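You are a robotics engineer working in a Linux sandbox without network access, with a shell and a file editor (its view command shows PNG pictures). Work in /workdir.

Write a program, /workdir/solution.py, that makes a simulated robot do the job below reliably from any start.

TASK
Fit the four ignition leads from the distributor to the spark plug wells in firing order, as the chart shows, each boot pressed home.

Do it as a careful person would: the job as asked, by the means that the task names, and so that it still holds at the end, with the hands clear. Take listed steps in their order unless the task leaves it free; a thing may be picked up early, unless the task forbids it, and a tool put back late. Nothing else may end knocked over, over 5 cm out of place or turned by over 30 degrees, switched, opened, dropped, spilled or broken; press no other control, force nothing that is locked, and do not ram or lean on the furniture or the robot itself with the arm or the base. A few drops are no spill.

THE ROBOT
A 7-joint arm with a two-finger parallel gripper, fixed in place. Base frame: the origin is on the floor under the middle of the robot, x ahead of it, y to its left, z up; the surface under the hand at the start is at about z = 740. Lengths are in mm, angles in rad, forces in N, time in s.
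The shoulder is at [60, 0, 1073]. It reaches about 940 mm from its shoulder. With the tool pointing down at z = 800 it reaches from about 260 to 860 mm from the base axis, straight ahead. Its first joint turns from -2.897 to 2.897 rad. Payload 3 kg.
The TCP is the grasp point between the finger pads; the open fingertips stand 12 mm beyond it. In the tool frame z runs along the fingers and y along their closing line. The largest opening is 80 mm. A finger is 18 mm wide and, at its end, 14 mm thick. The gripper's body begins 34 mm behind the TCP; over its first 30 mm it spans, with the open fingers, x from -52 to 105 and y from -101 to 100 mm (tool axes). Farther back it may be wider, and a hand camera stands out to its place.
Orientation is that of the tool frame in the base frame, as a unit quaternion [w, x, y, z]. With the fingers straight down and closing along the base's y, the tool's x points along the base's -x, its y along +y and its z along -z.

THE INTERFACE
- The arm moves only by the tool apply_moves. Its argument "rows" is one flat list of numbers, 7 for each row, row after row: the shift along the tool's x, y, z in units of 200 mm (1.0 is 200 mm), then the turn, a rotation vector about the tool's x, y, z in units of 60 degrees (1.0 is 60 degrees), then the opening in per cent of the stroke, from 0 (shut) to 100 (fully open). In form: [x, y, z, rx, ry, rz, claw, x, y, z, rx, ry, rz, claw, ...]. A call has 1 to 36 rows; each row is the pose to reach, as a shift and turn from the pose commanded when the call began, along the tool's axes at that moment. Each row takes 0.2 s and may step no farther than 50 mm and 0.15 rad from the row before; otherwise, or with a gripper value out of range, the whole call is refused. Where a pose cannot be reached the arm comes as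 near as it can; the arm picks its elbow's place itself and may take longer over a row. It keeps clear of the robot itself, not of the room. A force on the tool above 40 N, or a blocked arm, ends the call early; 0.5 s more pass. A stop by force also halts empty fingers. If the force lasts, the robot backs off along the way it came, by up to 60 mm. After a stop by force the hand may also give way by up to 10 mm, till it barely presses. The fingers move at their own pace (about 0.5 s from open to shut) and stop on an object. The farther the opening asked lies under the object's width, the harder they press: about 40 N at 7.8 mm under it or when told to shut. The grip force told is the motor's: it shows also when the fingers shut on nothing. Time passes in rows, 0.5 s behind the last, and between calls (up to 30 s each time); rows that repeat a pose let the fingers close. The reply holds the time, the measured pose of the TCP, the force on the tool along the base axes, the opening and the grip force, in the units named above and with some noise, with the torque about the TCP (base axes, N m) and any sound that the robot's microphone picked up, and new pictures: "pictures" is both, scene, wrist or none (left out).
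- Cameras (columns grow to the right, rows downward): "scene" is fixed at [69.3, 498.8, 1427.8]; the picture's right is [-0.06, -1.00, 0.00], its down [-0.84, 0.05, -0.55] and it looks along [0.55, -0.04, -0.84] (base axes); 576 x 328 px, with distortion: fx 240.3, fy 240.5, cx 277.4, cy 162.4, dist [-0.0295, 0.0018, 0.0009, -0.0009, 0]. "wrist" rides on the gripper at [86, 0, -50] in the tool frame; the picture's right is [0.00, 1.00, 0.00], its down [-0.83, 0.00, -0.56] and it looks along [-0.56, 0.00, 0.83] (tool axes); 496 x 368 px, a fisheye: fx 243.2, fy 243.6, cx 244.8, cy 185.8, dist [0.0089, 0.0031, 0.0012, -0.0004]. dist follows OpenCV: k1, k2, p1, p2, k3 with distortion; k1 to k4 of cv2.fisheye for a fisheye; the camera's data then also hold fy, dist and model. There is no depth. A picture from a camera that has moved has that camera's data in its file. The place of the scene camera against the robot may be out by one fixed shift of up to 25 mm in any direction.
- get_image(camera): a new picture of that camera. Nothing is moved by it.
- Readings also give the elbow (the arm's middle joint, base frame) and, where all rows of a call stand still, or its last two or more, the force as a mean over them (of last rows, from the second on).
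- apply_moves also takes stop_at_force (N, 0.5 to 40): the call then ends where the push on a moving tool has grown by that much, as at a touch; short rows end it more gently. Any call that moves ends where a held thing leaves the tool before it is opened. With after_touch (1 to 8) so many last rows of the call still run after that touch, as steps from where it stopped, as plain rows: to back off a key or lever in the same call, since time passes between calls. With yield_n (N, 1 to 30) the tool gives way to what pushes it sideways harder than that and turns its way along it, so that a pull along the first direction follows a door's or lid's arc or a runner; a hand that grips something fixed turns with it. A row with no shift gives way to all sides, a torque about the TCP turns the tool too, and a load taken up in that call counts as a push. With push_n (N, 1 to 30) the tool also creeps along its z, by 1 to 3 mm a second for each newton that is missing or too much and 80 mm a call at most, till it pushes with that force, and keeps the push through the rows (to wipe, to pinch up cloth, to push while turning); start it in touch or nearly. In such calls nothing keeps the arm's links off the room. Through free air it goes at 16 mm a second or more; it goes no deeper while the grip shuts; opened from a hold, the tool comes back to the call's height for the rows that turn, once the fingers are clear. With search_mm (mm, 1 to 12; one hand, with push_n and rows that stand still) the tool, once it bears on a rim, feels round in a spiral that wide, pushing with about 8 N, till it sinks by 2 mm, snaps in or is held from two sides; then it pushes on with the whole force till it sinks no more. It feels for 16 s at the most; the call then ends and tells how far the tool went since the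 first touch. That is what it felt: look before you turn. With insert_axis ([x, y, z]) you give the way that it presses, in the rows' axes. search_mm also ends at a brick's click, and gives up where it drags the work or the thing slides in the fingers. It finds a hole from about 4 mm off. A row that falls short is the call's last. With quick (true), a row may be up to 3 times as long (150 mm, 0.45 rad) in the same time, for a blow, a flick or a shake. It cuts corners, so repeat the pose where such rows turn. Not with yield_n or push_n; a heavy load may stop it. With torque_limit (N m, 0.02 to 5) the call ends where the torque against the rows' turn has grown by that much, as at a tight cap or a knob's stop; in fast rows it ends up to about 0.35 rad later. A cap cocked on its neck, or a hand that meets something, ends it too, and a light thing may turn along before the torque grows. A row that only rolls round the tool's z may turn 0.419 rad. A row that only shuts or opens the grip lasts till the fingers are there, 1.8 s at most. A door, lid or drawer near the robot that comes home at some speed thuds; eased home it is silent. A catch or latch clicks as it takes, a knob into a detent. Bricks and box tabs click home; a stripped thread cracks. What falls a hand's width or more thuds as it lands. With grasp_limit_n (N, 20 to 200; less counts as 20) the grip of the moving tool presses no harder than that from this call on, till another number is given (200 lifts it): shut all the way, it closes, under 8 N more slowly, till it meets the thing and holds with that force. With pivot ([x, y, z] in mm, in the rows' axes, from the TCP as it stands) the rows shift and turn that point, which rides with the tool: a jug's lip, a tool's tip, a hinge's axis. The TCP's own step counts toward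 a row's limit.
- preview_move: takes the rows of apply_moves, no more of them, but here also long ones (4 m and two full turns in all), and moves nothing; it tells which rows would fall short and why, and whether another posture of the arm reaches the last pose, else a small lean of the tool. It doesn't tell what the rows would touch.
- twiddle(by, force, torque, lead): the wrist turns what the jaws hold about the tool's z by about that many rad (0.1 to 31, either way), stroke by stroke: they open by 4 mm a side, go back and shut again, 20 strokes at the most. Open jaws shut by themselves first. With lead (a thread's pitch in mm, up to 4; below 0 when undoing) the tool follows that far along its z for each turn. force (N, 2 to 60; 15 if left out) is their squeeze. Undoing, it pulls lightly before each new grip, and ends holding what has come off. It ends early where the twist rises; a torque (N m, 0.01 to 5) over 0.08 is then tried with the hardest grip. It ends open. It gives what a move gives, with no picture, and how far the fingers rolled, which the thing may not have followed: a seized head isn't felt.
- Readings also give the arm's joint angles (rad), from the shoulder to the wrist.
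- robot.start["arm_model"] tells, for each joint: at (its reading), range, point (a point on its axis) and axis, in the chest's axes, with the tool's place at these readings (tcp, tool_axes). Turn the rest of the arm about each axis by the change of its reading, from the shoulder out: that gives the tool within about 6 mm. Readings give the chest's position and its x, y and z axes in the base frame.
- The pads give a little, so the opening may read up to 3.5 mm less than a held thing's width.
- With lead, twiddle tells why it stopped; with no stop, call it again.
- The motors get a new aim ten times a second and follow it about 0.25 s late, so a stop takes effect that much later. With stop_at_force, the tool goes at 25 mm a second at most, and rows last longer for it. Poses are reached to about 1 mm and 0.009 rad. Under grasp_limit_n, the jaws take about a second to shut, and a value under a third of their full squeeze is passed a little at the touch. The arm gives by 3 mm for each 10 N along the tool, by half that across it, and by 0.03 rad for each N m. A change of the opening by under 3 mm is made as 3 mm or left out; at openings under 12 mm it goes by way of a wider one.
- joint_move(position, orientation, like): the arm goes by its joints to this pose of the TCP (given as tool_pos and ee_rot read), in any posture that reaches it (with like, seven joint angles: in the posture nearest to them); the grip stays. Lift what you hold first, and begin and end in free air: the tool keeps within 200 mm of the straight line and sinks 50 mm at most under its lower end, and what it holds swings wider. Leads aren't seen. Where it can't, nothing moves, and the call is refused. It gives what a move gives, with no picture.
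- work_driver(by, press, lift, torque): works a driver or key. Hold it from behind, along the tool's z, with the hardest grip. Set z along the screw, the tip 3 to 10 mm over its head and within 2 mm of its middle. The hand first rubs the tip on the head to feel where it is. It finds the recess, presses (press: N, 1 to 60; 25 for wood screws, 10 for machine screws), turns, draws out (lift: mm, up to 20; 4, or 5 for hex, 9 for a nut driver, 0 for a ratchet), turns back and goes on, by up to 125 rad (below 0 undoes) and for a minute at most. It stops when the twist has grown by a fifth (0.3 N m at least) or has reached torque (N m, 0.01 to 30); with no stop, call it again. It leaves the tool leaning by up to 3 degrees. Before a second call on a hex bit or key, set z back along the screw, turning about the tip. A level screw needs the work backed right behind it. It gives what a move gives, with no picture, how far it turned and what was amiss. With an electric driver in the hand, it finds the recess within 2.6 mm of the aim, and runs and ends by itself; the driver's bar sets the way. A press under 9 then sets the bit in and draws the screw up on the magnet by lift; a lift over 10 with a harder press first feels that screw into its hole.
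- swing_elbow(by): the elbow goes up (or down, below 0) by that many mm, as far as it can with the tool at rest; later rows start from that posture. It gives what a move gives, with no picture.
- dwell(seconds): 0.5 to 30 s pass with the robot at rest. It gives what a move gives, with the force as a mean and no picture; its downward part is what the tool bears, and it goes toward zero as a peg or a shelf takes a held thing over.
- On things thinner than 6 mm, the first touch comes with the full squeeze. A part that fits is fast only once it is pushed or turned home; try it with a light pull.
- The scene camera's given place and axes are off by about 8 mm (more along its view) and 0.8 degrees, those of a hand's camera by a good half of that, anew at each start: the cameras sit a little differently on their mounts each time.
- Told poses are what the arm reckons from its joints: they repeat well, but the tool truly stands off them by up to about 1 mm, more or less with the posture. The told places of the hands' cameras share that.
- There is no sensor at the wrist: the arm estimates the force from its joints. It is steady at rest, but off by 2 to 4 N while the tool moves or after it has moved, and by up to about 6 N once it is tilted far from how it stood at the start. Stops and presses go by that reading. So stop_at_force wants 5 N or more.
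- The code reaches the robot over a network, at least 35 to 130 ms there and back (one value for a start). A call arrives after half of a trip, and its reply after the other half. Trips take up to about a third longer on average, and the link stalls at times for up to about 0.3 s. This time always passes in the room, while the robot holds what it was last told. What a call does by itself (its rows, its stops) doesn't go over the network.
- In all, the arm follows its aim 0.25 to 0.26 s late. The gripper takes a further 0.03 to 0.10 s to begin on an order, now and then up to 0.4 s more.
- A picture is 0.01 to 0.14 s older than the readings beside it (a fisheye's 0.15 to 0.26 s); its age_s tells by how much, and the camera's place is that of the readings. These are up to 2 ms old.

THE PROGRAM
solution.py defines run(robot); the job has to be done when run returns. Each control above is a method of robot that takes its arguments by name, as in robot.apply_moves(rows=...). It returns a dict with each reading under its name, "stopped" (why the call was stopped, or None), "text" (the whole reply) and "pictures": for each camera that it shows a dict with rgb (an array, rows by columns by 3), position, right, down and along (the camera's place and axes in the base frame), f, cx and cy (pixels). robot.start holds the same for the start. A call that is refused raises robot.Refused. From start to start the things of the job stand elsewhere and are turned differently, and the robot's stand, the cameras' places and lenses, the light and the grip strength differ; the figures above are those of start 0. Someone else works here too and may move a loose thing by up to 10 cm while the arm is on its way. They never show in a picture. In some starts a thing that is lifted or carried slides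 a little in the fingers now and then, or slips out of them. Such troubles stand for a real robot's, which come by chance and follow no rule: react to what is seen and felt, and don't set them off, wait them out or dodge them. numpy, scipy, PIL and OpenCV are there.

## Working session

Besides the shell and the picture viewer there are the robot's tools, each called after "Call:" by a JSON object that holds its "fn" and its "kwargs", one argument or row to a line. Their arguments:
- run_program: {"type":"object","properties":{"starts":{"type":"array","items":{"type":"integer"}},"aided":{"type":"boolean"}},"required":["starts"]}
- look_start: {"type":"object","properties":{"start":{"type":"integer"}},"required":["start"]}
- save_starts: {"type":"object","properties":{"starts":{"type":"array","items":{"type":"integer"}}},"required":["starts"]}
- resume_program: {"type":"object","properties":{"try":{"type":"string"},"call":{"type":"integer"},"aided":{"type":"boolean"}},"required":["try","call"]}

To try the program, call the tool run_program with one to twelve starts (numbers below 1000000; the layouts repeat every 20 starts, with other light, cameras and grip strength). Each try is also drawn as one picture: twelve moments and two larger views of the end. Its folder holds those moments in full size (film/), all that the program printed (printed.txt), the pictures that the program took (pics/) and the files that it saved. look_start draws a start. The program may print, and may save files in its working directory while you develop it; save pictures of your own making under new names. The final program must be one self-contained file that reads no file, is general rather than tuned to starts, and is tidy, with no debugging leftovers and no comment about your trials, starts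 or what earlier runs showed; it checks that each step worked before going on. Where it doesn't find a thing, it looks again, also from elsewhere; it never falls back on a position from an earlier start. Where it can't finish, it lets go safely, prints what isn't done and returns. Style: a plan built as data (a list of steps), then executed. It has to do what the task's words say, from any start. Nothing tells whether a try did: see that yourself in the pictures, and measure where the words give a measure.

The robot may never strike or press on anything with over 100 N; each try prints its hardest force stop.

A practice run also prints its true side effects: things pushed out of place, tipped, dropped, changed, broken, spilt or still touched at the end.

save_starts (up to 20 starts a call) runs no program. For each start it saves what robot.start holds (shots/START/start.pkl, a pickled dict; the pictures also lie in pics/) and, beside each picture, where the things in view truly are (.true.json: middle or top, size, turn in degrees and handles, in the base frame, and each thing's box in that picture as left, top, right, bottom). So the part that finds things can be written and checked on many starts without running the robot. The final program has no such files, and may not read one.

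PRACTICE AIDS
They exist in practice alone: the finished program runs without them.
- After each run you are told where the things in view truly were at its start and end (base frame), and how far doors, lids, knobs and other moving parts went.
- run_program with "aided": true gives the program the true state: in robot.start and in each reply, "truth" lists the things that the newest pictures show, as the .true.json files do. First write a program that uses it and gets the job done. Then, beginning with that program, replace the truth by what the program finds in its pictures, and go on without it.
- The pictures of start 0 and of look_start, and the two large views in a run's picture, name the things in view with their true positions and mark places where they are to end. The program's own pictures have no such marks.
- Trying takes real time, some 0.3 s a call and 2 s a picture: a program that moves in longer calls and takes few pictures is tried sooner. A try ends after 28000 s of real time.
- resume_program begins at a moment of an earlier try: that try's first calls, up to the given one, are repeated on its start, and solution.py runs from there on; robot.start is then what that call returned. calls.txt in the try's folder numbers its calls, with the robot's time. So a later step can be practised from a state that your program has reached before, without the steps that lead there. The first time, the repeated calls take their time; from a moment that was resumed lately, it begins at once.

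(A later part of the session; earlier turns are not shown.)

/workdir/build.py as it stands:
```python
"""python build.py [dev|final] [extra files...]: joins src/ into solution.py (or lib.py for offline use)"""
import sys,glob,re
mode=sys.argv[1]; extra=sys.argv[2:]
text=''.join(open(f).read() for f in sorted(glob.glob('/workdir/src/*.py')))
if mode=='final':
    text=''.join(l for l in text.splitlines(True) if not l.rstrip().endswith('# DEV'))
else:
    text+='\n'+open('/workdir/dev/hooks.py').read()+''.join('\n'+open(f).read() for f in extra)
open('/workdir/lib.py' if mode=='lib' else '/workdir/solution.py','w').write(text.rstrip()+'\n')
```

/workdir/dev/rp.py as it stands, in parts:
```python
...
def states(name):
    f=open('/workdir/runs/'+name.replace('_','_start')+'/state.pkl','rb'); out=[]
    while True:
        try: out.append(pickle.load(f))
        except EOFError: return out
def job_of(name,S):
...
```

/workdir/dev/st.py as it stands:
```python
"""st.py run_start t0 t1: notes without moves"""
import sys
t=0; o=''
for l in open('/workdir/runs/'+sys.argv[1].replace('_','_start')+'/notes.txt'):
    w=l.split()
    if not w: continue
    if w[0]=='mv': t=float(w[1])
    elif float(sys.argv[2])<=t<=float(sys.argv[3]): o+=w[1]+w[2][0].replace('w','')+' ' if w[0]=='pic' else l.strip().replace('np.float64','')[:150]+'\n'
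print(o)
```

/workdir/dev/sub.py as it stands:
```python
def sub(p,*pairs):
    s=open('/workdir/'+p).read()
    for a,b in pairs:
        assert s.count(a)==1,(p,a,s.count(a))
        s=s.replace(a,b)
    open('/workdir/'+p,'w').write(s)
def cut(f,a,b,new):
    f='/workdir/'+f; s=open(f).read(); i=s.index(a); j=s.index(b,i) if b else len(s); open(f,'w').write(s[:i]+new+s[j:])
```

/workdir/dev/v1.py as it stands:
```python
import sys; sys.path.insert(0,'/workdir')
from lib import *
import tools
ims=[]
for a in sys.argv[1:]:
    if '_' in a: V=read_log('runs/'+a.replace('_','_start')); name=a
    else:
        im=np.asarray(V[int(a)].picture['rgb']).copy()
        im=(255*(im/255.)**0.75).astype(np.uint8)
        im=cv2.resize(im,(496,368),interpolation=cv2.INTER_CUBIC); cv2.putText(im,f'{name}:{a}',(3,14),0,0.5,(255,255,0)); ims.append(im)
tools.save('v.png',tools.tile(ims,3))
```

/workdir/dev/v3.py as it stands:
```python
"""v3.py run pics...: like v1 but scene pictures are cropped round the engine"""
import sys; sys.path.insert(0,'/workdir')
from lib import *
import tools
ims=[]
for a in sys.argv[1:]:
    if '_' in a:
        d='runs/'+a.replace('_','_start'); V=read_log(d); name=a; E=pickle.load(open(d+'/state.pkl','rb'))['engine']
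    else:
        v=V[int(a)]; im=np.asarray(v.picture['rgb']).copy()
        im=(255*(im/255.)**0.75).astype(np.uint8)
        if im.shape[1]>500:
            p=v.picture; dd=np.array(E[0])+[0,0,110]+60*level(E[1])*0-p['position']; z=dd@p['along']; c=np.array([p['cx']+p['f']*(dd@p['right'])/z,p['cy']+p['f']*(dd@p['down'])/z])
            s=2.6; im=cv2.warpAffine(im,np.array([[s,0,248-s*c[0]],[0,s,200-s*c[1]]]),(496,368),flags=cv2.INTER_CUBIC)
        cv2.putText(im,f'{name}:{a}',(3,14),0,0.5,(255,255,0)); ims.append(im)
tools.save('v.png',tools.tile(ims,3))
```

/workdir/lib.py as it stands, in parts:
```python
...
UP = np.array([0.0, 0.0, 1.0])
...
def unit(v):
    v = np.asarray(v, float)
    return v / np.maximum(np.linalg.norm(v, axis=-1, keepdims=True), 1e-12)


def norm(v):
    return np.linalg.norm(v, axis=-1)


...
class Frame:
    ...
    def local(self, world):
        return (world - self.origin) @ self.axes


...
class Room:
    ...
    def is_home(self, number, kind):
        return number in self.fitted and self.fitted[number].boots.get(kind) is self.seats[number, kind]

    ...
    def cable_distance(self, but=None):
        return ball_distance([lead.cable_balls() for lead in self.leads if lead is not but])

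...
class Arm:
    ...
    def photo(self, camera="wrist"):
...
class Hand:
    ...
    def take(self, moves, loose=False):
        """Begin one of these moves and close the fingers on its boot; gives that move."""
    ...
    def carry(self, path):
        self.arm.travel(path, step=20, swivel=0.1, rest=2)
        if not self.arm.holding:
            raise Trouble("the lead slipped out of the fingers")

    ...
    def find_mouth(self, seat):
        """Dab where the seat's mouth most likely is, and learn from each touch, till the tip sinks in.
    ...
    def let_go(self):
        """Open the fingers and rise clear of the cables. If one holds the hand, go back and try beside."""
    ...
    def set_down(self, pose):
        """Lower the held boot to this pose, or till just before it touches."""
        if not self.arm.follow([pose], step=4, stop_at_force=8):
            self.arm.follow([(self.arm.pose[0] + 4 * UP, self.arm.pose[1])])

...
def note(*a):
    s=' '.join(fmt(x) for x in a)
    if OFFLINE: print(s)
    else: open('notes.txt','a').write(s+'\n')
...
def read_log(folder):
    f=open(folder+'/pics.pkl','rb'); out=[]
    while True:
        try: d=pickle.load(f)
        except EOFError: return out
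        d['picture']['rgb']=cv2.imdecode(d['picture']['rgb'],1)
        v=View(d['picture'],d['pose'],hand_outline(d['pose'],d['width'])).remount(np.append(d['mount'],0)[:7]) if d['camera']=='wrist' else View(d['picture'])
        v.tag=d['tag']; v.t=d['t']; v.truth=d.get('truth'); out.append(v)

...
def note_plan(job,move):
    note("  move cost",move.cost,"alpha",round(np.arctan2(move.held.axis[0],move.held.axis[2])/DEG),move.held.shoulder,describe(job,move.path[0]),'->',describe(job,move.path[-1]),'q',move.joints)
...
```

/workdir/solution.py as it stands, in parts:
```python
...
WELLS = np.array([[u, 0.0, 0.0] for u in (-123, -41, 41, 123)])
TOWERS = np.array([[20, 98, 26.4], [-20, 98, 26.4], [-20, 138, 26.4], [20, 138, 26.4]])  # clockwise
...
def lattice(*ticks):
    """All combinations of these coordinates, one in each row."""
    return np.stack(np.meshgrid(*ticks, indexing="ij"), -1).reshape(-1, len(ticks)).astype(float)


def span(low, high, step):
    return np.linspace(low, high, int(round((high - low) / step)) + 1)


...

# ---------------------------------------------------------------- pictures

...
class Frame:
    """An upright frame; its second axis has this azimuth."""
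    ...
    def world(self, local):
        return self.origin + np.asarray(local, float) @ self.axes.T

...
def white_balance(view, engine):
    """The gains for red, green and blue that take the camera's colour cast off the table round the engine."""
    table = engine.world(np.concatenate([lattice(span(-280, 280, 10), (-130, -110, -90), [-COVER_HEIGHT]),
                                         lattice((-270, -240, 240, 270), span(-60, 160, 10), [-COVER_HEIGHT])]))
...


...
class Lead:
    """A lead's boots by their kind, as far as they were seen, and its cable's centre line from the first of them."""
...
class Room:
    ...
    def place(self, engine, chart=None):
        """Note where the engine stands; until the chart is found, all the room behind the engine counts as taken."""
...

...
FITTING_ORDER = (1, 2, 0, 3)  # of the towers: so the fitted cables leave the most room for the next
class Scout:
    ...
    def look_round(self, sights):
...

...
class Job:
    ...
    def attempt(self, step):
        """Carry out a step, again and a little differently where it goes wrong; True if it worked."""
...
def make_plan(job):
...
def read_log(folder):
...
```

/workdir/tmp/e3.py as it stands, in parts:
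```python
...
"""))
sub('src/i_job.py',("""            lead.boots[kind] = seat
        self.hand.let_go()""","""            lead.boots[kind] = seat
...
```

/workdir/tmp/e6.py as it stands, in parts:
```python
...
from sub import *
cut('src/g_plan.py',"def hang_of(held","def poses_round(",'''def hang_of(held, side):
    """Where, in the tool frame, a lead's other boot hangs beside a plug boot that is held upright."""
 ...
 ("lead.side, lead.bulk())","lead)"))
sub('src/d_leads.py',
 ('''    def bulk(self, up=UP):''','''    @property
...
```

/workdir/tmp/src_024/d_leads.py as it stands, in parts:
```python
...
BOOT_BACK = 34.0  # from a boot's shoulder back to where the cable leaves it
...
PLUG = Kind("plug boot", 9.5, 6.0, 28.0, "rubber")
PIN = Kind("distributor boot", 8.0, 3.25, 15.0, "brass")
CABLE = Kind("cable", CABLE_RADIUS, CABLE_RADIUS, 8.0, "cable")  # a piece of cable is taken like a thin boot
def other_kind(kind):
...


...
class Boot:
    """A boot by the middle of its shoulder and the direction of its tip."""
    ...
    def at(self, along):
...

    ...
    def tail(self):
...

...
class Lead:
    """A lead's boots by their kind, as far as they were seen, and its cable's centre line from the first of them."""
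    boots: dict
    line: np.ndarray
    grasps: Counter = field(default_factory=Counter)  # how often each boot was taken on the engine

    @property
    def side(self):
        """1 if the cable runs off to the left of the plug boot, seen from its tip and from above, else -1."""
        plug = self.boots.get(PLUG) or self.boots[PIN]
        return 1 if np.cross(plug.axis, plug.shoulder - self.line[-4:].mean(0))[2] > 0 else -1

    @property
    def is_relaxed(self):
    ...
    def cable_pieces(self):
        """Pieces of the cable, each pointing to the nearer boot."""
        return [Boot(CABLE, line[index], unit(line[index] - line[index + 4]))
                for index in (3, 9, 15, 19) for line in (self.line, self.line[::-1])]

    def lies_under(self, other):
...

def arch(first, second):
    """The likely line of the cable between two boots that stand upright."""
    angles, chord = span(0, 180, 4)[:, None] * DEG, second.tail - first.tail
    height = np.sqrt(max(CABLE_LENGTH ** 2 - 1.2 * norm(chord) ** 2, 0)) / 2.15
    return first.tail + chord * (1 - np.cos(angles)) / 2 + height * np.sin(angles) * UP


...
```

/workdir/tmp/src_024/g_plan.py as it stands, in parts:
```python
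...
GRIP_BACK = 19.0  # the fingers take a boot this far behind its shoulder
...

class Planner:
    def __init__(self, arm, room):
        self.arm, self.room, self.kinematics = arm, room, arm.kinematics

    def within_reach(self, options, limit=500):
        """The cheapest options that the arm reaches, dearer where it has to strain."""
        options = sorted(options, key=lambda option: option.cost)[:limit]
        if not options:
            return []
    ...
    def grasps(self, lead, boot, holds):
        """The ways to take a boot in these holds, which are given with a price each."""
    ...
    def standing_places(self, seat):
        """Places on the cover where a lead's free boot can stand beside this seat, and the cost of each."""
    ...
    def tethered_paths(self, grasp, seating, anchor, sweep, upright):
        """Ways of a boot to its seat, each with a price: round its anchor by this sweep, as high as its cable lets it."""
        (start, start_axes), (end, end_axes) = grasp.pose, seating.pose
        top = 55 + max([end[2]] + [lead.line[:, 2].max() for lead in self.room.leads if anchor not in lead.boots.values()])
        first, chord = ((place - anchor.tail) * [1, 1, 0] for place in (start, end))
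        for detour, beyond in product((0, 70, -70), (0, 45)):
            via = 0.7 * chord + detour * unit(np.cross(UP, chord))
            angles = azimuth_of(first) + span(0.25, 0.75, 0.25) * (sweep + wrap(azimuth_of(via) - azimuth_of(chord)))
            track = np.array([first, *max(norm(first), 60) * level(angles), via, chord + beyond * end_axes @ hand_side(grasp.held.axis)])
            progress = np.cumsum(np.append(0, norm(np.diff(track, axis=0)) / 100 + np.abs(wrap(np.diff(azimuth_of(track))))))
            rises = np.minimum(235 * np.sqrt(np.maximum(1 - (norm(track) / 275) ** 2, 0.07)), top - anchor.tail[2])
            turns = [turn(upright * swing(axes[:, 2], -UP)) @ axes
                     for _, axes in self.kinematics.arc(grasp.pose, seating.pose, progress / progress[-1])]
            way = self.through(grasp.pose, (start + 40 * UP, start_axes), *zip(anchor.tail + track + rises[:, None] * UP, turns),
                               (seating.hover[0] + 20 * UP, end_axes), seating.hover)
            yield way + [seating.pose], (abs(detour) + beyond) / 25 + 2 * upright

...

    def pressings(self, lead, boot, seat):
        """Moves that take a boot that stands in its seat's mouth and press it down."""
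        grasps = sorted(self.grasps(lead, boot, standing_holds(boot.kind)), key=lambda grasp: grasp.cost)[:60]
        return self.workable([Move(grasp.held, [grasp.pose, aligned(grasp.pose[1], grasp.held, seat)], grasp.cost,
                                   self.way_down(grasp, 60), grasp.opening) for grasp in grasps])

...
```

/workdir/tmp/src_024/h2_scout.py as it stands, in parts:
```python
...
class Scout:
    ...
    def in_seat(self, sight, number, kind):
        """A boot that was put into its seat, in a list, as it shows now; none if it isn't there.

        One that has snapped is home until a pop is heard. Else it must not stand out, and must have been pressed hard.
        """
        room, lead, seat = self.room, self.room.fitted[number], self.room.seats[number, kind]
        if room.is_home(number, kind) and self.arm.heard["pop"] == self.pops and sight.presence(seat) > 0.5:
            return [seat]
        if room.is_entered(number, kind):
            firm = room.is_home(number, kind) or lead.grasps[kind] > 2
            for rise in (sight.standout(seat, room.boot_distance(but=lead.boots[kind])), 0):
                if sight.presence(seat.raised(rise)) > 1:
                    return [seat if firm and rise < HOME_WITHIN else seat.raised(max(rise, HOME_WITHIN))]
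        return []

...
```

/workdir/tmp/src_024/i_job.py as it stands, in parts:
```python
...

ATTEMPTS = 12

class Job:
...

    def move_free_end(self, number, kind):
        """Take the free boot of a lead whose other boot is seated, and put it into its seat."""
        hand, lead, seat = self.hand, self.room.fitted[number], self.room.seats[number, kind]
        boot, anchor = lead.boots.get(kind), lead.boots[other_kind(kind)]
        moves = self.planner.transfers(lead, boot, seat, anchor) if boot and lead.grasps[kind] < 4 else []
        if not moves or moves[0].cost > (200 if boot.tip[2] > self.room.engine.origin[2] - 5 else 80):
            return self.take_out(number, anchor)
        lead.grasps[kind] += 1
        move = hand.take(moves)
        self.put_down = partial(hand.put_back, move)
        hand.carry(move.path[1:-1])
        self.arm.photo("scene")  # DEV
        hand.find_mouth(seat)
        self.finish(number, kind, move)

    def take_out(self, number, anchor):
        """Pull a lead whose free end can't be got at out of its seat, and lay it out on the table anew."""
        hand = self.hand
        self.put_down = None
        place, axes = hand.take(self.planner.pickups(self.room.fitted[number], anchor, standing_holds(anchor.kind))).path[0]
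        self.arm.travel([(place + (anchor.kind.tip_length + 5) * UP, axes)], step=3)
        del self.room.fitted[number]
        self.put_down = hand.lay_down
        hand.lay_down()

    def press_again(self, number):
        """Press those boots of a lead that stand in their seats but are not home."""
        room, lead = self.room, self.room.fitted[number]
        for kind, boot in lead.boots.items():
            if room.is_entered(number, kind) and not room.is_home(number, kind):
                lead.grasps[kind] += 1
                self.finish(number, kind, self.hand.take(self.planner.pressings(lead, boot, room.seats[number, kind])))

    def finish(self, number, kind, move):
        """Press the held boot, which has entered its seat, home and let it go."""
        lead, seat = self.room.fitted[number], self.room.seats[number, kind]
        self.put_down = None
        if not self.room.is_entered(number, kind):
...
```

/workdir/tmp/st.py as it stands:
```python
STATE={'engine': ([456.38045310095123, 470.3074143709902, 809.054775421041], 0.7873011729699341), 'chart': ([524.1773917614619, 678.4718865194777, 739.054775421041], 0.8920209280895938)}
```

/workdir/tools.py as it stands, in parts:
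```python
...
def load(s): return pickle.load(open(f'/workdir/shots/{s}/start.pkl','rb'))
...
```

```bash
cd /workdir && cat > tmp/e1.py <<'EOF'
import sys; sys.path.insert(0,'/workdir/dev')
from sub import *
sub('src/g_plan.py',
("""        first, chord = ((place - anchor.tail) * [1, 1, 0] for place in (start, end))
""","""        first, chord = ((place - anchor.tail) * [1, 1, 0] for place in (start, end))
        tether = 180 if grasp.held.kind is CABLE else 275
"""),
("""rises = np.minimum(235 * np.sqrt(np.maximum(1 - (norm(track) / 275) ** 2, 0.07)), top - anchor.tail[2])""",
 """rises = np.minimum(0.855 * np.sqrt(np.maximum(tether ** 2 - norm(track) ** 2, 73 ** 2)), top - anchor.tail[2])"""),
("""    def pressings(self, lead, boot, seat):""",
'''    def rightings(self, lead, anchor, well):
        """Moves that lift a lead's free boot by its cable and stand it on the cover beside this well."""
        spots, costs = self.standing_places(well)
        end, length = lead.line[-1], BOOT_BACK + other_kind(anchor.kind).tip_length
        spot = spots[np.argmin(costs + norm(spots - end) / 8 + np.abs(self.room.engine.local(spots)[:, 1]) / 2)]
        others, moves = self.room.cable_distance(but=lead), []
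        for piece in (piece_of(lead.line[::-1], index) for index in (1, 4)):
            if others(piece.at(-GRIP_BACK)) > 8:
                moves += self.transfers(lead, piece, Boot(CABLE, spot + (norm(piece.shoulder - end) + length) * UP, -UP), anchor)
        return sorted(moves, key=lambda move: move.cost)

    def pressings(self, lead, boot, seat):'''))
sub('src/d_leads.py',
("""        return [Boot(CABLE, line[index], unit(line[index] - line[index + 4]))
                for index in (3, 9, 15, 19) for line in (self.line, self.line[::-1])]
""","""        return [piece_of(line, index) for index in (3, 9, 15, 19) for line in (self.line, self.line[::-1])]
"""),
("""def arch(first, second):""",'''def piece_of(line, index):
    """The piece of a cable behind this point of its line."""
    return Boot(CABLE, line[index], unit(line[index] - line[index + 4]))


def arch(first, second):'''),
("""    grasps: Counter = field(default_factory=Counter)  # how often each boot was taken on the engine
""","""    grasps: Counter = field(default_factory=Counter)  # how often each part was taken on the engine to move it
    presses: Counter = field(default_factory=Counter)  # and how often to press it once more
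"""))
sub('src/h2_scout.py',("lead.grasps[kind] > 2","lead.presses[kind] > 1"))
cut('src/i_job.py','    def move_free_end','    def take_out','''    def move_free_end(self, number, kind):
        """Do the best that can be done for the free boot of a lead whose other boot is seated."""
        lead, seats = self.room.fitted[number], self.room.seats
        boot, anchor = lead.boots.get(kind), lead.boots[other_kind(kind)]
        hopeful = boot and lead.grasps[kind] < 3 + lead.grasps[CABLE]
        transfers = self.planner.transfers(lead, boot, seats[number, kind], anchor) if hopeful else []
        awkward = least_cost(transfers) > 90 and lead.grasps[CABLE] < 3
        rightings = self.planner.rightings(lead, anchor, seats[number, PLUG]) if awkward else []
        note("  NB costs", least_cost(transfers), least_cost(rightings))  # DEV
        if least_cost(rightings) + 40 < min(least_cost(transfers), 260):
            self.stand_up(lead, rightings)
        elif least_cost(transfers) < 220:
            self.transfer(number, kind, transfers)
        else:
            self.take_out(number, anchor)

    def carry_over(self, lead, moves):
        """Take a part of a half-fitted lead and carry it till just before the end of one of these moves."""
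        lead.grasps[moves[0].held.kind] += 1
        move = self.hand.take(moves)
        self.put_down = partial(self.hand.put_back, move)
        self.hand.carry(move.path[1:-1])
        self.arm.photo("scene")  # DEV
        return move

    def transfer(self, number, kind, moves):
        move = self.carry_over(self.room.fitted[number], moves)
        self.hand.find_mouth(self.room.seats[number, kind])
        self.finish(number, kind, move)

    def stand_up(self, lead, moves):
        self.hand.set_down(self.carry_over(lead, moves).path[-1])
        self.arm.photo(); self.arm.photo("scene")  # DEV
        self.put_down = None
        self.hand.let_go()

''')
sub('src/i_job.py',("""                lead.grasps[kind] += 1
                self.finish""","""                lead.presses[kind] += 1
                self.finish"""),("ATTEMPTS = 12","ATTEMPTS = 16"))
sub('src/g_plan.py',("""class Planner:""",'''def least_cost(moves):
    return min((move.cost for move in moves), default=np.inf)


class Planner:'''))
EOF
python tmp/e1.py && python build.py lib && cat > dev/t41.py <<'EOF'
import sys; sys.path.insert(0,'/workdir/dev')
from rp import *
import time
for name,n in (('024_67',47),('024_67',159),('024_67',382),('020_57',159),('020_57',310),('020_57',361),('020_57',418),('020_48',76),('020_49',75),('020_43',115)):
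    S=[s for s in states(name) if s['n']==n and s['tag']=='watch'][0]; job=job_of(name,S); room=job.room
    for k,lead in room.fitted.items():
        if room.is_home(k,PIN): continue
        t=time.time(); M=job.planner.rightings(lead,lead.boots[PLUG],room.seats[k,PLUG])
        print(name,n,k,'end',room.engine.local(lead.line[-1]).round(),room.engine.local(lead.line[-7]).round(),len(M),round(time.time()-t))
        for m in M[:1]: note_plan(job,m)
EOF
python dev/t41.py
```

```text
   options 89 137.25 443 0.00
   options 238 5.00 424 0.00
024_67 47 0 end [ -9.  57. -12.] [-16.  67.  28.] 160 9
  move cost 13.06 alpha 40 [ 4.6  0.  21. ] [-23, 67, 33] h-44 t[45, -4] -> [-12, -10, 98] h-0 t[0, -40] q [-0.5   0.73  1.78  1.96 -0.72  1.41  1.47]
   options 442 13.46 425 0.69
   options 436 2.45 418 0.00
024_67 159 3 end [ 16. -26.  31.] [ 22. -18.  74.] 80 11
  move cost 22.85 alpha 50 [ 8.1  0.  19.9] [28, -29, 71] h26 t[-18, -81] -> [13, -9, 99] h30 t[0, -50] q [ 0.02 -0.6   0.67  2.41  0.38  1.25 -0.77]
   options 146 14.01 425 1.21
   options 98 7.06 417 0.25
024_67 382 3 end [-22. -49.  -7.] [-43. -38.  25.] 107 10
  move cost 19.21 alpha 50 [ 8.1  0.  19.9] [-47, -43, 27] h79 t[40, 34] -> [11, -10, 97] h15 t[0, -50] q [-0.89  0.85  2.19  2.36 -0.67  1.41 -0.53]
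020_57 159 3 end [ 18. 100.  70.] [  5.  93. 113.] 0 0
   options 88 7.58 419 0.00
   options 4 39.45 173 0.00
020_57 310 2 end [-66. -73. -22.] [-89. -50.   0.] 116 9
  move cost 10.15 alpha 50 [ 8.1  0.  19.9] [-88, -70, -4] h10 t[42, -5] -> [-69, -10, 76] h15 t[0, -50] q [-0.91  0.73  2.16  2.3  -0.61  1.35  0.57]
   options 26 50.68 321 0.00
   options 164 59.88 416 0.00
020_57 361 2 end [-55.  -4.   3.] [-91.   2.  17.] 119 12
  move cost 77.30 alpha -75 [-15.8   0.   14.6] [-87, 1, 26] h-172 t[-6, 20] -> [-73, -10, 97] h172 t[0, 75] q [-0.71  0.63  1.91  2.09 -0.61  1.34 -2.63]
   options 26 130.49 321 0.00
   options 150 60.65 416 0.00
020_57 418 2 end [-55.  -4.   5.] [-91.   2.  16.] 136 11
  move cost 73.89 alpha -75 [-15.8   0.   14.6] [-87, 1, 26] h-169 t[-6, 19] -> [-76, -9, 97] h157 t[0, 75] q [-0.65  0.75  1.9   2.08 -0.71  1.4  -2.62]
   options 209 73.85 407 0.00
   options 422 11.11 410 0.00
020_48 76 2 end [-70.  32.  18.] [-39.  27.  51.] 100 11
  move cost 25.53 alpha 40 [ 4.6  0.  21. ] [-40, 18, 55] h-4 t[-15, -40] -> [-67, -10, 100] h8 t[0, -40] q [-0.81  0.79  2.05  2.23 -0.69  1.4   0.83]
   options 478 2.82 468 0.00
   options 472 3.45 476 0.00
020_49 75 1 end [125.  26.  30.] [125.  24.  75.] 236 11
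  move cost 17.41 alpha 60 [11.5  0.  18.2] [130, 37, 56] h157 t[0, -59] -> [76, 9, 76] h157 t[0, -60] q [-0.93 -0.07  0.    2.04 -0.    1.17 -2.89]
   options 362 53.28 397 0.00
   options 420 16.96 407 0.00
020_43 115 3 end [-33.  24.  63.] [-37.  58.  94.] 2 11
  move cost 79.19 alpha 40 [ 4.6  0.  21. ] [-43, 59, 100] h-83 t[31, -12] -> [-102, 0, 100] h-90 t[0, -40] q [ 1.97  0.66 -1.26  1.51  0.63  1.43  1.34]
```

```bash
cd /workdir && cat > dev/mkres.py <<'EOF'
"""mkres.py 024_67 t first_step last_step [extra.py]: builds a solution.py that resumes at the step which began at time t"""
import sys,subprocess,re; sys.path.insert(0,'/workdir/dev')
from rp import *
name,t,first,last=sys.argv[1],float(sys.argv[2]),int(sys.argv[3]),int(sys.argv[4])
d='/workdir/runs/'+name.replace('_','_start')
V=read_log(d); n=sum(v.t<=t for v in V)
S=[s for s in states(name) if s['n']>n and s['tag']=='watch'][0]
def plain(x):
    if isinstance(x,np.ndarray): return x.round(4).tolist()
    if isinstance(x,dict): return {k:plain(v) for k,v in x.items()}
    if isinstance(x,(list,tuple)): return [plain(v) for v in x]
    return float(x) if isinstance(x,np.floating) else x
open('/workdir/tmp/st.py','w').write(f'STATE={plain(S)}\nFIRST,LAST={first},{last}\n')
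subprocess.run(['python','build.py','dev','tmp/st.py','dev/x_res.py',*sys.argv[5:]],cwd='/workdir')
print([l.strip() for l in open(d+'/calls.txt') if abs(float(l.split()[1])-t)<2.5])
EOF
cat > dev/x_res.py <<'EOF'
def restored(robot, S):
    robot.start["pictures"]=robot.get_image(camera="scene")["pictures"]
    job=Job(robot); room=job.room; A=np.array
    room.place(Frame(A(S['engine'][0]),S['engine'][1]),Frame(A(S['chart'][0]),S['chart'][1]))
    room.sockets=room.engine.world(np.concatenate([WELLS,TOWERS])); job.arm.mount=A(S['mount'])
    for n,t in enumerate(FITTING_ORDER):
        room.seats[n,PLUG]=Boot(PLUG,room.sockets[(1,3,4,2)[t]-1],-UP); room.seats[n,PIN]=Boot(PIN,room.sockets[4+t],-UP)
    for B,line in S['leads']:
        lead=Lead({k:Boot(k,*A(B[k.name])) for nm in B for k in(PLUG,PIN) if k.name==nm},A(line)); num=None
        for k,b in list(lead.boots.items()):
            for n in range(4):
                if norm(room.seats[n,k].shoulder-b.shoulder)<2.5: lead.boots[k]=room.seats[n,k]=b; num=n
        if num is None: room.loose.append(lead)
        else: room.fitted[num]=lead
    room.off_table=room.engine.world(np.concatenate([lattice(span(-720,720,16),(-230,330),[-70]),lattice((-600,600),span(-400,400,16),[-70])]))
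    job.arm.opening=job.arm.width
    return job
def run(robot):
    job=restored(robot,STATE)
    for view in job.scout.look_round([((0, 40, 0), (0, -20, 350))]): job.arm.gains=white_balance(view,job.room.engine)
    for step in make_plan(job)[2+FIRST:3+LAST]:
        print(step.goal,job.attempt(step))
ATTEMPTS=5
EOF
python dev/mkres.py 024_67 375.9 2 2
```

```text
['169 375.9 s apply_moves']
```

Call:
{"fn": "resume_program", "kwargs": {
  "try": "024_start67",
  "call": 169,
  "aided": true
}}

```text
start 67: the program ran to its end; ended at 573 s after 85 calls; force stops 0; side effects: none; picture: runs/025_start67/film.png
truly, at the start (base frame, mm): ignition lead middle [176.0, 742.0, 744.0]; spark plug boot middle [87.0, 668.0, 749.0], turned -39.0 degrees; distributor boot middle [127.0, 644.0, 748.0], turned -39.0 degrees; ignition lead middle [209.0, 456.0, 790.0]; spark plug boot middle [119.0, 433.0, 750.0], turned -56.0 degrees; distributor boot middle [150.0, 398.0, 748.0], turned -58.0 degrees; ignition lead middle [484.0, 199.0, 744.0]; spark plug boot middle [400.0, 116.0, 749.0], turned -20.0 degrees; distributor boot middle [445.0, 107.0, 748.0], turned -20.0 degrees; ignition lead middle [677.0, 119.0, 744.0]; spark plug boot middle [567.0, 84.0, 749.0], turned -61.0 degrees; distributor boot middle [595.0, 47.0, 748.0], turned -61.0 degrees
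truly, at the end (base frame, mm): ignition lead middle [176.0, 742.0, 744.0]; spark plug boot middle [87.0, 668.0, 749.0], turned -39.0 degrees; distributor boot middle [127.0, 644.0, 748.0], turned -39.0 degrees; ignition lead middle [431.0, 387.0, 916.0]; spark plug boot middle [379.0, 335.0, 818.0], turned 158.0 degrees; distributor boot middle [405.0, 448.0, 846.0], turned 39.0 degrees; ignition lead middle [484.0, 199.0, 744.0]; spark plug boot middle [400.0, 116.0, 749.0], turned -20.0 degrees; distributor boot middle [445.0, 107.0, 748.0], turned -20.0 degrees; ignition lead middle [677.0, 119.0, 744.0]; spark plug boot middle [567.0, 84.0, 749.0], turned -61.0 degrees; distributor boot middle [595.0, 47.0, 748.0], turned -61.0 degrees; firing order chart middle [503.0, 631.0, 873.0], turned -39.0 degrees
seat the first lead's distributor boot: the fingers did not close on the distributor boot alone
seat the first lead's distributor boot True
```

```bash
cd /workdir && python dev/st.py 025_67 0 9999 | cut -c1-220; cat > dev/zs.py <<'EOF'
"""zs.py run: true heights of boots in sockets over time"""
import sys; sys.path.insert(0,'/workdir/dev')
from rp import *
import glob
for a in sys.argv[1:]:
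  for d in sorted(glob.glob('/workdir/runs/'+a.replace('_','_start')+('' if '_' in a else '_*'))):
    name=d.split('/')[-1].replace('start',''); E=Frame(*states(name)[0]['engine']); S=E.world(np.concatenate([WELLS,TOWERS]))
    f=open(d+'/pics.pkl','rb'); H={}; i=0
    while True:
        try: p=pickle.load(f)
        except EOFError: break
        for t in p['truth'] or []:
            if 'boot' not in t['name']: continue
            c=np.array(t['centre']); k=norm((S-c)[:,:2]).argmin()
            z=c[2]-(813 if k<4 else 846)
            if norm((S[k]-c)[:2])<3.5 and z<22:
                h=H.setdefault(k,[])
                if not h or abs(h[-1][1]-z)>0.7: h.append((i,round(float(z),1)))
        i+=1
    print(name,' '.join(f"{'w' if k<4 else 't'}{k%4}:"+','.join(f'{z}@{i}' for i,z in h) for k,h in sorted(H.items())))
EOF
python dev/zs.py 025_67 024 020
```

```text
0 STEP seat the first lead's distributor boot 0 376.20
1 2 3 4 5 6 found distributor boot [-12.2  17.2  15. ] [ 0.    0.45 -0.89] 0.79
free [(0.43)] [-14.  23.   2.] True
7 8 found distributor boot [-12.   18.2  12.9] [-0.03  0.45 -0.89] 0.81
found distributor boot [ 252.9 -121.1  -65.7] [ 0.49 -0.87 -0.1 ] 0.64
free [(0.42), (-0.06)] [-13.  23.   2.] True
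truth free est-true [-0.49  0.72  0.16] tilt 26.54 29 yaw 155.00
options 384 13.47 493 0.00
NB costs 15.41 inf
move cost 15.41 alpha -60 [-15.5   0.   11.2] [-14, 8, 32] h87 t[32, 58] -> [-22, 98, 45] h90 t[0, 60] q [ 0.99 -0.26 -0.    2.25  0.    1.16 -1.31]
9 TROUBLE the fingers did not close on the distributor boot alone
10 11s NB snag [ 0.2 -2.9 -6. ]
STEP seat the first lead's distributor boot 1 472.20
12 13 14 15 16 17 found distributor boot [-11.  -25.7   9.6] [ 0.62 -0.56 -0.55] 0.92
free [(0.41)] [ -1. -36.   3.] True
truth free est-true [ 0.    0.73 -0.8 ] tilt 59.62 59 yaw 158.00
options 113 9.34 493 0.00
NB costs 21.69 inf
move cost 22.41 alpha 60 [12.8  0.  15.8] [-23, -21, 25] h26 t[32, -6] -> [-27, 98, 45] h-90 t[0, -60] q [-0.98  0.75  2.18  2.32 -0.61  1.36  0.25]
18 19s 20 truth held est-true [ 0.23 -0.66 -0.27] tilt 0.46 2 yaw 41.00
try [-0.34  0.62 -0.03]
try [ 1.24  0.48 -7.74]
wall True [0.38 0.35 0.13] [ 2.3  -4.96  0.97]
press [ 0.73 -0.34 -1.23] 1 [-10.8  -6.8  22.6]

025_67 w2:5.0@0 t1:21.0@19
024_60 w0:0.0@80 w1:9.0@119,0.0@132 w2:0.0@42 w3:0.0@61 t0:0.0@89 t1:0.0@51 t2:0.0@70 t3:21.0@139,0.0@141
024_62 w0:0.0@59 w1:0.0@88 w2:0.0@21 w3:0.0@40 t0:0.0@68 t1:0.0@30 t2:0.0@49 t3:0.0@97
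024_64 w0:1.0@59 w1:0.0@88 w2:0.0@21 w3:0.0@40 t0:0.0@68 t1:0.0@30 t2:0.0@49 t3:0.0@97
024_66 w0:0.0@69 w1:0.0@98 w2:0.0@21 w3:0.0@40 t0:0.0@78 t1:0.0@30 t2:0.0@49 t3:0.0@107
024_67 w0:0.0@125 w1:0.0@153 w2:0.0@41 w3:0.0@96 t0:0.0@134 t1:0.0@87 t2:0.0@106 t3:0.0@385
024_68 w0:0.0@59 w1:0.0@78 w2:0.0@21 w3:0.0@40 t0:0.0@68 t1:0.0@30 t2:21.0@47,0.0@49 t3:0.0@87
024_69 w0:0.0@69 w1:2.0@98 w2:0.0@31 w3:0.0@50 t0:20.0@76,0.0@78 t1:21.0@38,0.0@40 t2:20.0@57,0.0@59 t3:0.0@107
024_70 w0:0.0@59 w1:0.0@78 w2:0.0@21 w3:0.0@40 t0:0.0@68 t1:0.0@30 t2:0.0@49 t3:0.0@87
024_73 w0:0.0@59 w1:0.0@78 w2:0.0@21 w3:0.0@40 t0:0.0@68 t1:0.0@30 t2:0.0@49 t3:0.0@87
024_76 w0:0.0@59 w1:0.0@98 w2:0.0@21 w3:0.0@40 t0:0.0@68 t1:20.0@28,0.0@30 t2:0.0@49 t3:0.0@107
024_77 w0:0.0@99 w1:0.0@118 w2:0.0@21 w3:0.0@40 t0:0.0@108 t1:20.0@28,0.0@30 t2:0.0@50 t3:0.0@127
024_78 w0:0.0@69 w1:0.0@88 w2:0.0@21 w3:0.0@40 t0:0.0@78 t1:15.0@28,0.0@30 t2:0.0@49 t3:0.0@97
020_41 w0:0.0@59 w1:0.0@88 w2:0.0@21 w3:0.0@40 t0:0.0@68 t1:0.0@30 t2:0.0@49 t3:0.0@97
020_43 w0:0.0@69 w1:0.0@100 w2:0.0@31 w3:0.0@50 t0:0.0@78 t1:0.0@40 t2:0.0@59 t3:0.0@118
020_44 w0:0.0@72 w1:0.0@101 w2:0.0@21 w3:0.0@40 t0:0.0@81 t1:0.0@30,1.0@49 t2:0.0@62 t3:21.0@108,0.0@110
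020_45 w0:0.0@59 w1:0.0@88 w2:0.0@21 w3:0.0@40 t0:0.0@68 t1:0.0@30 t2:0.0@49 t3:0.0@97
020_48 w0:0.0@59 w1:0.0@104 w2:0.0@21 w3:0.0@40 t0:0.0@94 t1:0.0@30 t2:0.0@49 t3:14.0@111,0.0@126
020_49 w0:0.0@123 w1:0.0@152 w2:0.0@41 w3:0.0@60 t0:0.0@132 t1:0.0@50 t2:0.0@103 t3:21.0@159,0.0@161
020_51 w0:0.0@88 w1:0.0@117 w2:0.0@21 w3:0.0@59 t0:0.0@97 t1:0.0@30 t2:0.0@68 t3:0.0@126
020_52 w0:0.0@69 w1:0.0@98 w2:0.0@21 w3:0.0@40 t0:0.0@78 t1:0.0@30 t2:0.0@49 t3:0.0@107
020_54 w0:0.0@59 w1:0.0@78 w2:0.0@21 w3:0.0@40 t0:0.0@68 t1:0.0@30 t2:21.0@47,0.0@49 t3:0.0@87
020_55 w0:0.0@59 w1:0.0@78 w2:0.0@21 w3:0.0@40 t0:0.0@68 t1:0.0@30 t2:0.0@49 t3:0.0@87
020_57 w0:0.0@59 w1:0.0@136 w2:0.0@21 w3:0.0@40 t0:0.0@68 t1:0.0@30 t2:21.0@47,0.0@49 t3:21.0@205,0.0@207
020_59 w0:0.0@91 w1:0.0@120 w2:0.0@21 w3:0.0@40 t0:0.0@100 t1:0.0@30 t2:0.0@49 t3:0.0@129
```

```bash
cd /workdir && awk '/STEP seat the fourth lead.s plug/{f=1} /STEP seat the fourth lead.s dist/{f=0} f' runs/024_start69/notes.txt | tail -52 | sed 's/ q \[[^]]*\]//' | cut -c1-200; python dev/v3.py 025_67 7 8 9 10 11 16; grep -A8 "move cost 15.41" runs/025_start67/notes.txt | sed 's/ q \[[^]]*\]//' | cut -c1-200
```

```text
   mv 929.00 [ 458.3 -246.8  864. ] err [0.74 4.18 0.32] F [-1.  -1.3 -2.8] w 17.80  
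   mv 930.20 [ 458.3 -246.8  864. ] err [ 0.44  0.18 -0.28] F [-0.2 -0.8 -3.3] w 17.80  
   pic 97 wrist seat the fourth lead's plug boot
  truth held est-true [ 1.59 -0.03 -1.09] tilt 0.23 3 yaw -116.00
   mv 932.40 [ 458.2 -246.8  847. ] err [ 0.3  0.2 14.1] F [-0.4 -1.7 -1.3] w 17.80 stopped in row 7: the force on the tool changed by as much as was asked; the commanded pos 
  try [0.17 0.33 5.13]
   mv 934.90 [ 457.6 -246.4  852.5] err [-1.13 -1.06  8.55] F [-0.8 -0.4 -0.3] w 17.80 stopped in row 9: the force on the tool changed by as much as was asked; the commanded pos 
  try [-1.62 -1.41  5.06]
   mv 940.30 [ 464.5 -239.4  852. ] err [-0.62  0.24  8.16] F [-0.9 -1.1  1.9] w 17.80 stopped in row 23: the force on the tool changed by as much as was asked; the commanded po 
  try [2.49 9.17 4.44]
   mv 943.70 [ 455.  -244.9  852.1] err [ 0.93 -0.18  9.43] F [ 0.2 -1.8  0.5] w 17.80 stopped in row 13: the force on the tool changed by as much as was asked; the commanded po 
  try [-3.49  0.52  5.44]
   mv 946.70 [ 459.6 -247.6  852. ] err [-0.53  0.39  8.66] F [-0.1 -1.9 -2.1] w 17.80 stopped in row 11: the force on the tool changed by as much as was asked; the commanded po 
  try [2.48 0.05 4.97]
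   mv 950.50 [ 456.7 -245.9  854.5] err [ 0.09 -0.28  7.3 ] F [ 0.1 -0.6  0.5] w 17.80 stopped in row 16: the force on the tool changed by as much as was asked; the commanded po 
  try [-11.8  -0.4   5.5]
   mv 953.60 [ 458.7 -247.1  854.7] err [-0.24 -0.21  7.11] F [-0.7 -0.7  0.2] w 17.80 stopped in row 12: the force on the tool changed by as much as was asked; the commanded po 
  try [-11.8  -0.4   5.7]
   mv 957.40 [ 458.  -249.1  852.1] err [-0.24 -0.2   8.56] F [-0.3 -1.6  1. ] w 17.80 stopped in row 15: the force on the tool changed by as much as was asked; the commanded po 
  try [ 1.78 -2.42  4.87]
   mv 960.60 [ 454.1 -244.4  853.3] err [0.25 0.6  8.35] F [-0.8 -1.8  0.4] w 17.80 stopped in row 12: the force on the tool changed by as much as was asked; the commanded po 
  try [-10.    0.8   5.3]
   mv 963.50 [ 460.1 -243.7  851.9] err [-0.93 -0.37  9.14] F [ 0.2 -1.7 -0.3] w 17.80 stopped in row 11: the force on the tool changed by as much as was asked; the commanded po 
  try [-0.45  2.82  5.03]
   mv 967.20 [ 459.1 -247.7  854.7] err [1.17 0.05 7.21] F [-0.2 -0.4 -1.1] w 17.80 stopped in row 15: the force on the tool changed by as much as was asked; the commanded po 
  try [-10.8   0.4   5.8]
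   mv 971.10 [ 451.9 -243.9  852.9] err [-0.62  0.16  8.85] F [-0.3 -1.  -0.4] w 17.80 stopped in row 16: the force on the tool changed by as much as was asked; the commanded po 
  try [-10.7  -1.    5.4]
   mv 976.90 [ 465.3 -237.4  852.2] err [0.15 1.24 3.41] F [0.1 0.5 0.9] w 17.80 stopped in row 25: the force on the tool changed by as much as was asked; the commanded po 
  try [ 0.9 12.8 -0.4]
   mv 981.30 [ 460.5 -245.7  852.2] err [ 0.07 -1.01  2.21] F [0.9 0.  4.5] w 17.80  
  try [ 2.58  1.28 -1.49]
   mv 983.00 [ 463.6 -241.5  854.4] err [-2.66 -5.02  0.1 ] F [ 0.1 -1.7  0.8] w 17.80 stopped in row 6: the force on the tool changed by as much as was asked; the commanded pos 
  wall True [-0.19  0.32  0.05] [-1.22 -1.43  0.1 ]
   mv 983.80 [ 460.6 -246.7  854.4] err [ 0.2 -0.2 -0.1] F [ 0.7 -1.7  5.7] w 17.80  
   mv 990.80 [ 461.6 -245.8  823.2] err [-2.57 -0.87  9.84] F [ 1.6 -1.1 -1.7] w 17.80 stopped in row 32: the force on the tool changed by as much as was asked; the commanded po 
  press [-1.06 -1.41 -0.04] 6 [ 1.6 -1.1 -1.7]
   mv 998.20 [ 461.8 -245.5  823.1] err [-2.48 -1.13  7.48] F [-1.4 -0.7 23.5] w 17.80  
  press [-1.43 -1.4  -2.52] 6 [-1.4 -0.7 23.5]
   mv 999.00 [ 459.  -246.7  835.3] err [ 0.38  0.14 -4.8 ] F [-2.5 -1.9  6.5] w 17.80  
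   mv 1000.80 [ 459.4 -246.6  830.5] err [0.  0.2 0.5] F [ 0.3 -1.5 -0.9] w 23.80  
   mv 1001.60 [ 458.2 -246.8  833. ] err [ 1.78  0.05 -2.28] F [ 0.1 -1.8  1.5] w 23.60  
   mv 1003.00 [ 460.  -246.8  830.7] err [-0.1  0.   0.3] F [ 0.8 -2.6  2.4] w 17.90  
   mv 1009.50 [ 459.3 -246.9  818. ] err [ 0.5 -0.2 11.7] F [-0.1  1.2 -0.1] w 17.80 stopped in row 29: the force on the tool changed by as much as was asked; the commanded po 
  press [ 1.33 -0.45  1.68] 6 [-0.1  1.2 -0.1]
   mv 1011.30 [ 459.8 -247.1  829.7] err [-0.1  0.2  1.1] F [ 0.7 -1.  -0.7] w 23.80  
   mv 1012.10 [ 458.2 -246.8  833. ] err [ 0.58 -0.85 -1.58] F [ 0.7 -1.  -0.4] w 23.80  
   mv 1013.50 [ 458.8 -247.7  831.4] err [-0.2  0.2 -0.1] F [ 1.  -1.2  0.7] w 17.90  
   mv 1020.10 [ 459.6 -246.4  818. ] err [-0.7  0.  11.6] F [ 1.1 -1.   1.3] w 17.90 stopped in row 30: the force on the tool changed by as much as was asked; the commanded po HEARD snap
  press [ 0.7  -0.32  1.78] 7 [ 1.1 -1.   1.3]
   mv 1021.90 [ 458.9 -246.4  829.6] err [0.  0.5 0.5] F [ 1.  -0.8  0. ] w 26.60  
   mv 1034.80 [ 433.2 -230.8 1114. ] err [-1.7  -2.02 -1.71] F [ 0.4  0.1 -1.6] w 26.90  
  move cost 15.41 alpha -60 [-15.5   0.   11.2] [-14, 8, 32] h87 t[32, 58] -> [-22, 98, 45] h90 t[0, 60]
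   mv 421.50 [ 316.9  393.6 1114.2] err [-0.43 -0.04 -0.12] F [-0.7 -1.3  0. ] w 35.70  
   mv 427.30 [316.9 393.6 879.6] err [ 0.87  0.46 -0.05] F [-2.9 -1.5  0.7] w 35.70  
   mv 429.50 [316.9 393.6 847.1] err [-0.23 -0.34  0.35] F [-1.8 -2.6  0.3] w 35.70  
   mv 430.80 [316.7 393.3 847.5] err [-0.1 -0.1  0. ] F [-1.8 -2.6  0.3] w 28.50  
   mv 433.20 [345.1 379.6 841.5] err [ 0.29 -0.16 -0.44] F [-2.6 -2.  -0.9] w 28.50  
   pic 9 wrist seat the first lead's distributor boot
   mv 434.60 [345.4 379.4 841.1] err [ 0.  -0.2  0.2] F [-2.4 -1.9 -0.8] w 5.10  
   mv 436.00 [345.4 379.2 841.3] err [0. 0. 0.] F [-2.3 -1.7 -0.7] w 29.10  
```

View /workdir/tmp/v.png

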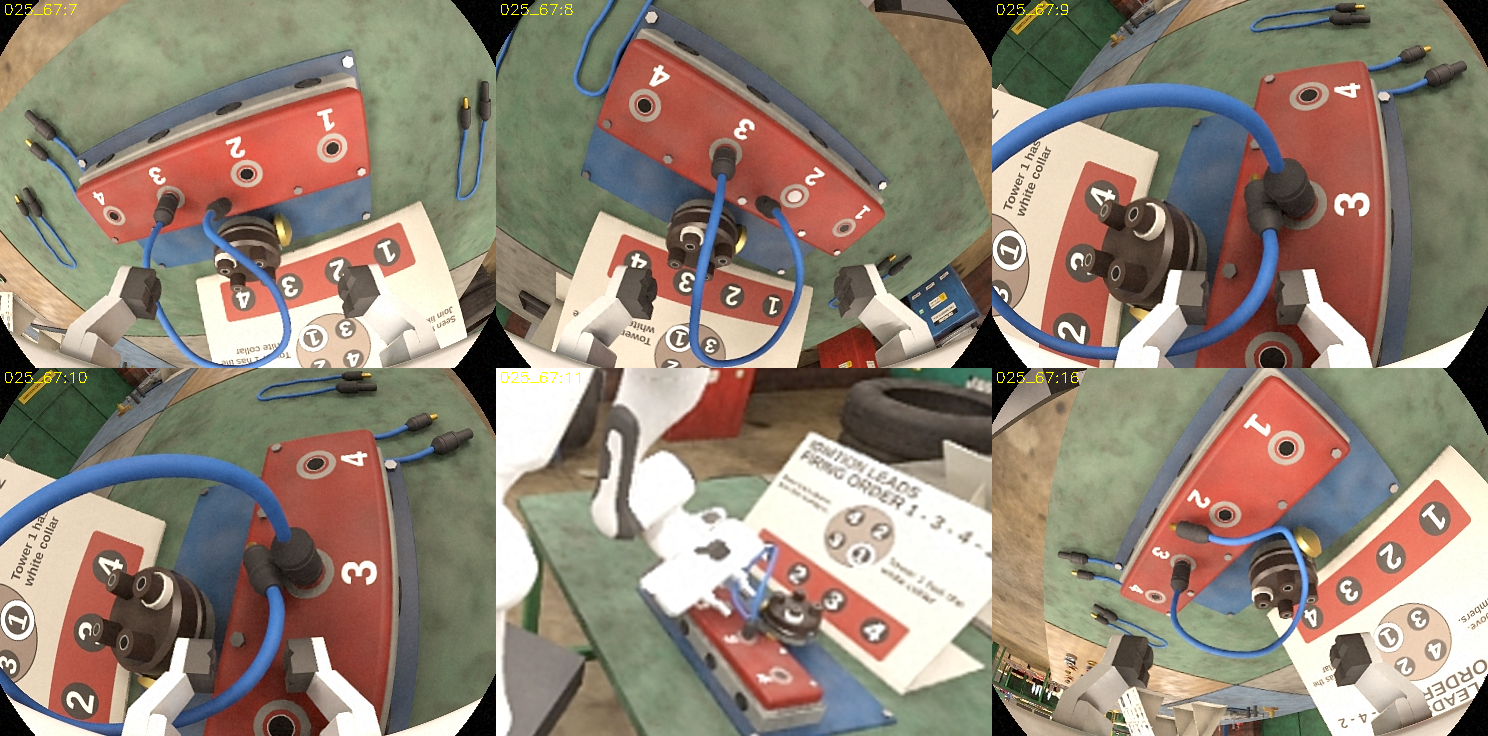

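```bash
cd /workdir && awk '/STEP seat the first lead.s plug/{f=1} /STEP seat the first lead.s plug boot 1/{f=0} f' runs/024_start60/notes.txt | grep -A30 "move cost" | cut -c1-230 | head -24; python dev/v1.py 024_77 54 55 56 64 65 66
```

```text
  move cost 40.36 alpha 110 [20.4  0.   0.4] [157, -104, -53] h7 t[0, -20] -> [157, -104, 305] h7 t[0, 0] q [-1.36  1.07  1.26  2.8  -1.94  0.71  0.66]
   mv 72.80 [378.5 170.8 814.9] err [-0.51  0.18 -0.08] F [ 0.7  0.4 -1.3] w 36.40 q [-1.35  1.04  1.25  2.79 -1.93  0.67  0.68]  
   pic 18 wrist seat the first lead's plug boot
   ready 0.62
   mv 74.40 [378.  171.  814.8] err [0.1 0.2 0. ] F [ 0.6  0.5 -0.9] w 32.30 q [-1.34  1.04  1.25  2.79 -1.94  0.67  0.68]  
   mv 78.00 [385.  178.9 755.8] err [-0.23  0.26 -0.19] F [-0.4 -0.2 -0.7] w 32.30 q [-1.19  1.16  1.06  2.68 -2.15  0.7   0.78]  
   pic 19 wrist seat the first lead's plug boot
   mv 79.50 [384.8 179.2 755.6] err [ 0.1 -0.2  0.3] F [-0.4 -0.5 -0.3] w 11.90 q [-1.19  1.16  1.06  2.68 -2.13  0.7   0.77]  
   mv 83.90 [ 385.   178.9 1114. ] err [  -1.3    0.4 -190.7] F [ 0.1  1.5 -0.9] w 11.80 q [ 1.61  0.2  -1.32  2.42 -2.54 -0.57  2.06]  
  TROUBLE the arm fell short
   pic 20 wrist seat the first lead's plug boot
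   pic 21 scene seat the first lead's plug boot
   mv 85.10 [ 383.7  179.3 1114. ] err [   0.    -1.3 -187.8] F [ 0.1  1.3 -0.7] w 11.80 q [ 1.65  0.19 -1.36  2.42 -2.57 -0.56  2.09]  
   mv 86.10 [ 383.7  178.  1114. ] err [  -0.    -0.1 -183.4] F [ 0.   1.1 -1. ] w 11.80 q [ 1.73  0.18 -1.44  2.42 -2.57 -0.56  2.09]  
   mv 87.00 [ 383.7  177.9 1114. ] err [  -0.3    0.  -180.9] F [ 0.2  1.7 -1.3] w 11.80 q [ 1.76  0.19 -1.47  2.42 -2.57 -0.57  2.09]  
   mv 88.40 [383.4 177.9 933.1] err [0.1 0.  0. ] F [ 0.1  1.7 -1. ] w 26.70 q [ 1.76  0.19 -1.47  2.42 -2.57 -0.57  2.09]  HEARD thud
preview would fall short: row 1, 2, 3, 4, 5, 6, 7 (row 1: joint 6, 7 at its end (1 is at the shoulder); short by 29.0 mm and 0.0 rad; another posture of the arm reaches the last pose)
preview would fall short: row 1, 2, 3, 4, 5, 6, 7 (row 1: joint 6, 7 at its end (1 is at the shoulder); short by 29.0 mm and 0.0 rad; another posture of the arm reaches the last pose)
preview would fall short: row 1, 2, 3, 4, 5, 6, 7, 8 (row 1: joint 6, 7 at its end (1 is at the shoulder); short by 29.0 mm and 0.0 rad; another posture of the arm reaches the last pose)
preview would fall short: row 1, 2, 3, 4, 5, 6, 7, 8 (row 1: joint 6, 7 at its end (1 is at the shoulder); short by 17.0 mm and 0.0 rad; another posture of the arm reaches the last pose)
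preview would fall short: row 3, 4, 5, 6, 7, 8, 9 (row 3: joint 6, 7 at its end (1 is at the shoulder); short by 25.0 mm and 0.035 rad; another posture of the arm reaches the last pose)
preview would fall short: row 1 (row 1: joint 6, 7 at its end (1 is at the shoulder); short by 148.0 mm and 0.0 rad; another posture of the arm reaches the last pose)
preview would fall short: row 1 (row 1: joint 6, 7 at its end (1 is at the shoulder); short by 148.0 mm and 0.0 rad; another posture of the arm reaches the last pose)
preview would fall short: row 1 (row 1: joint 6, 7 at its end (1 is at the shoulder); short by 142.0 mm and 0.0 rad; another posture of the arm reaches the last pose)
```

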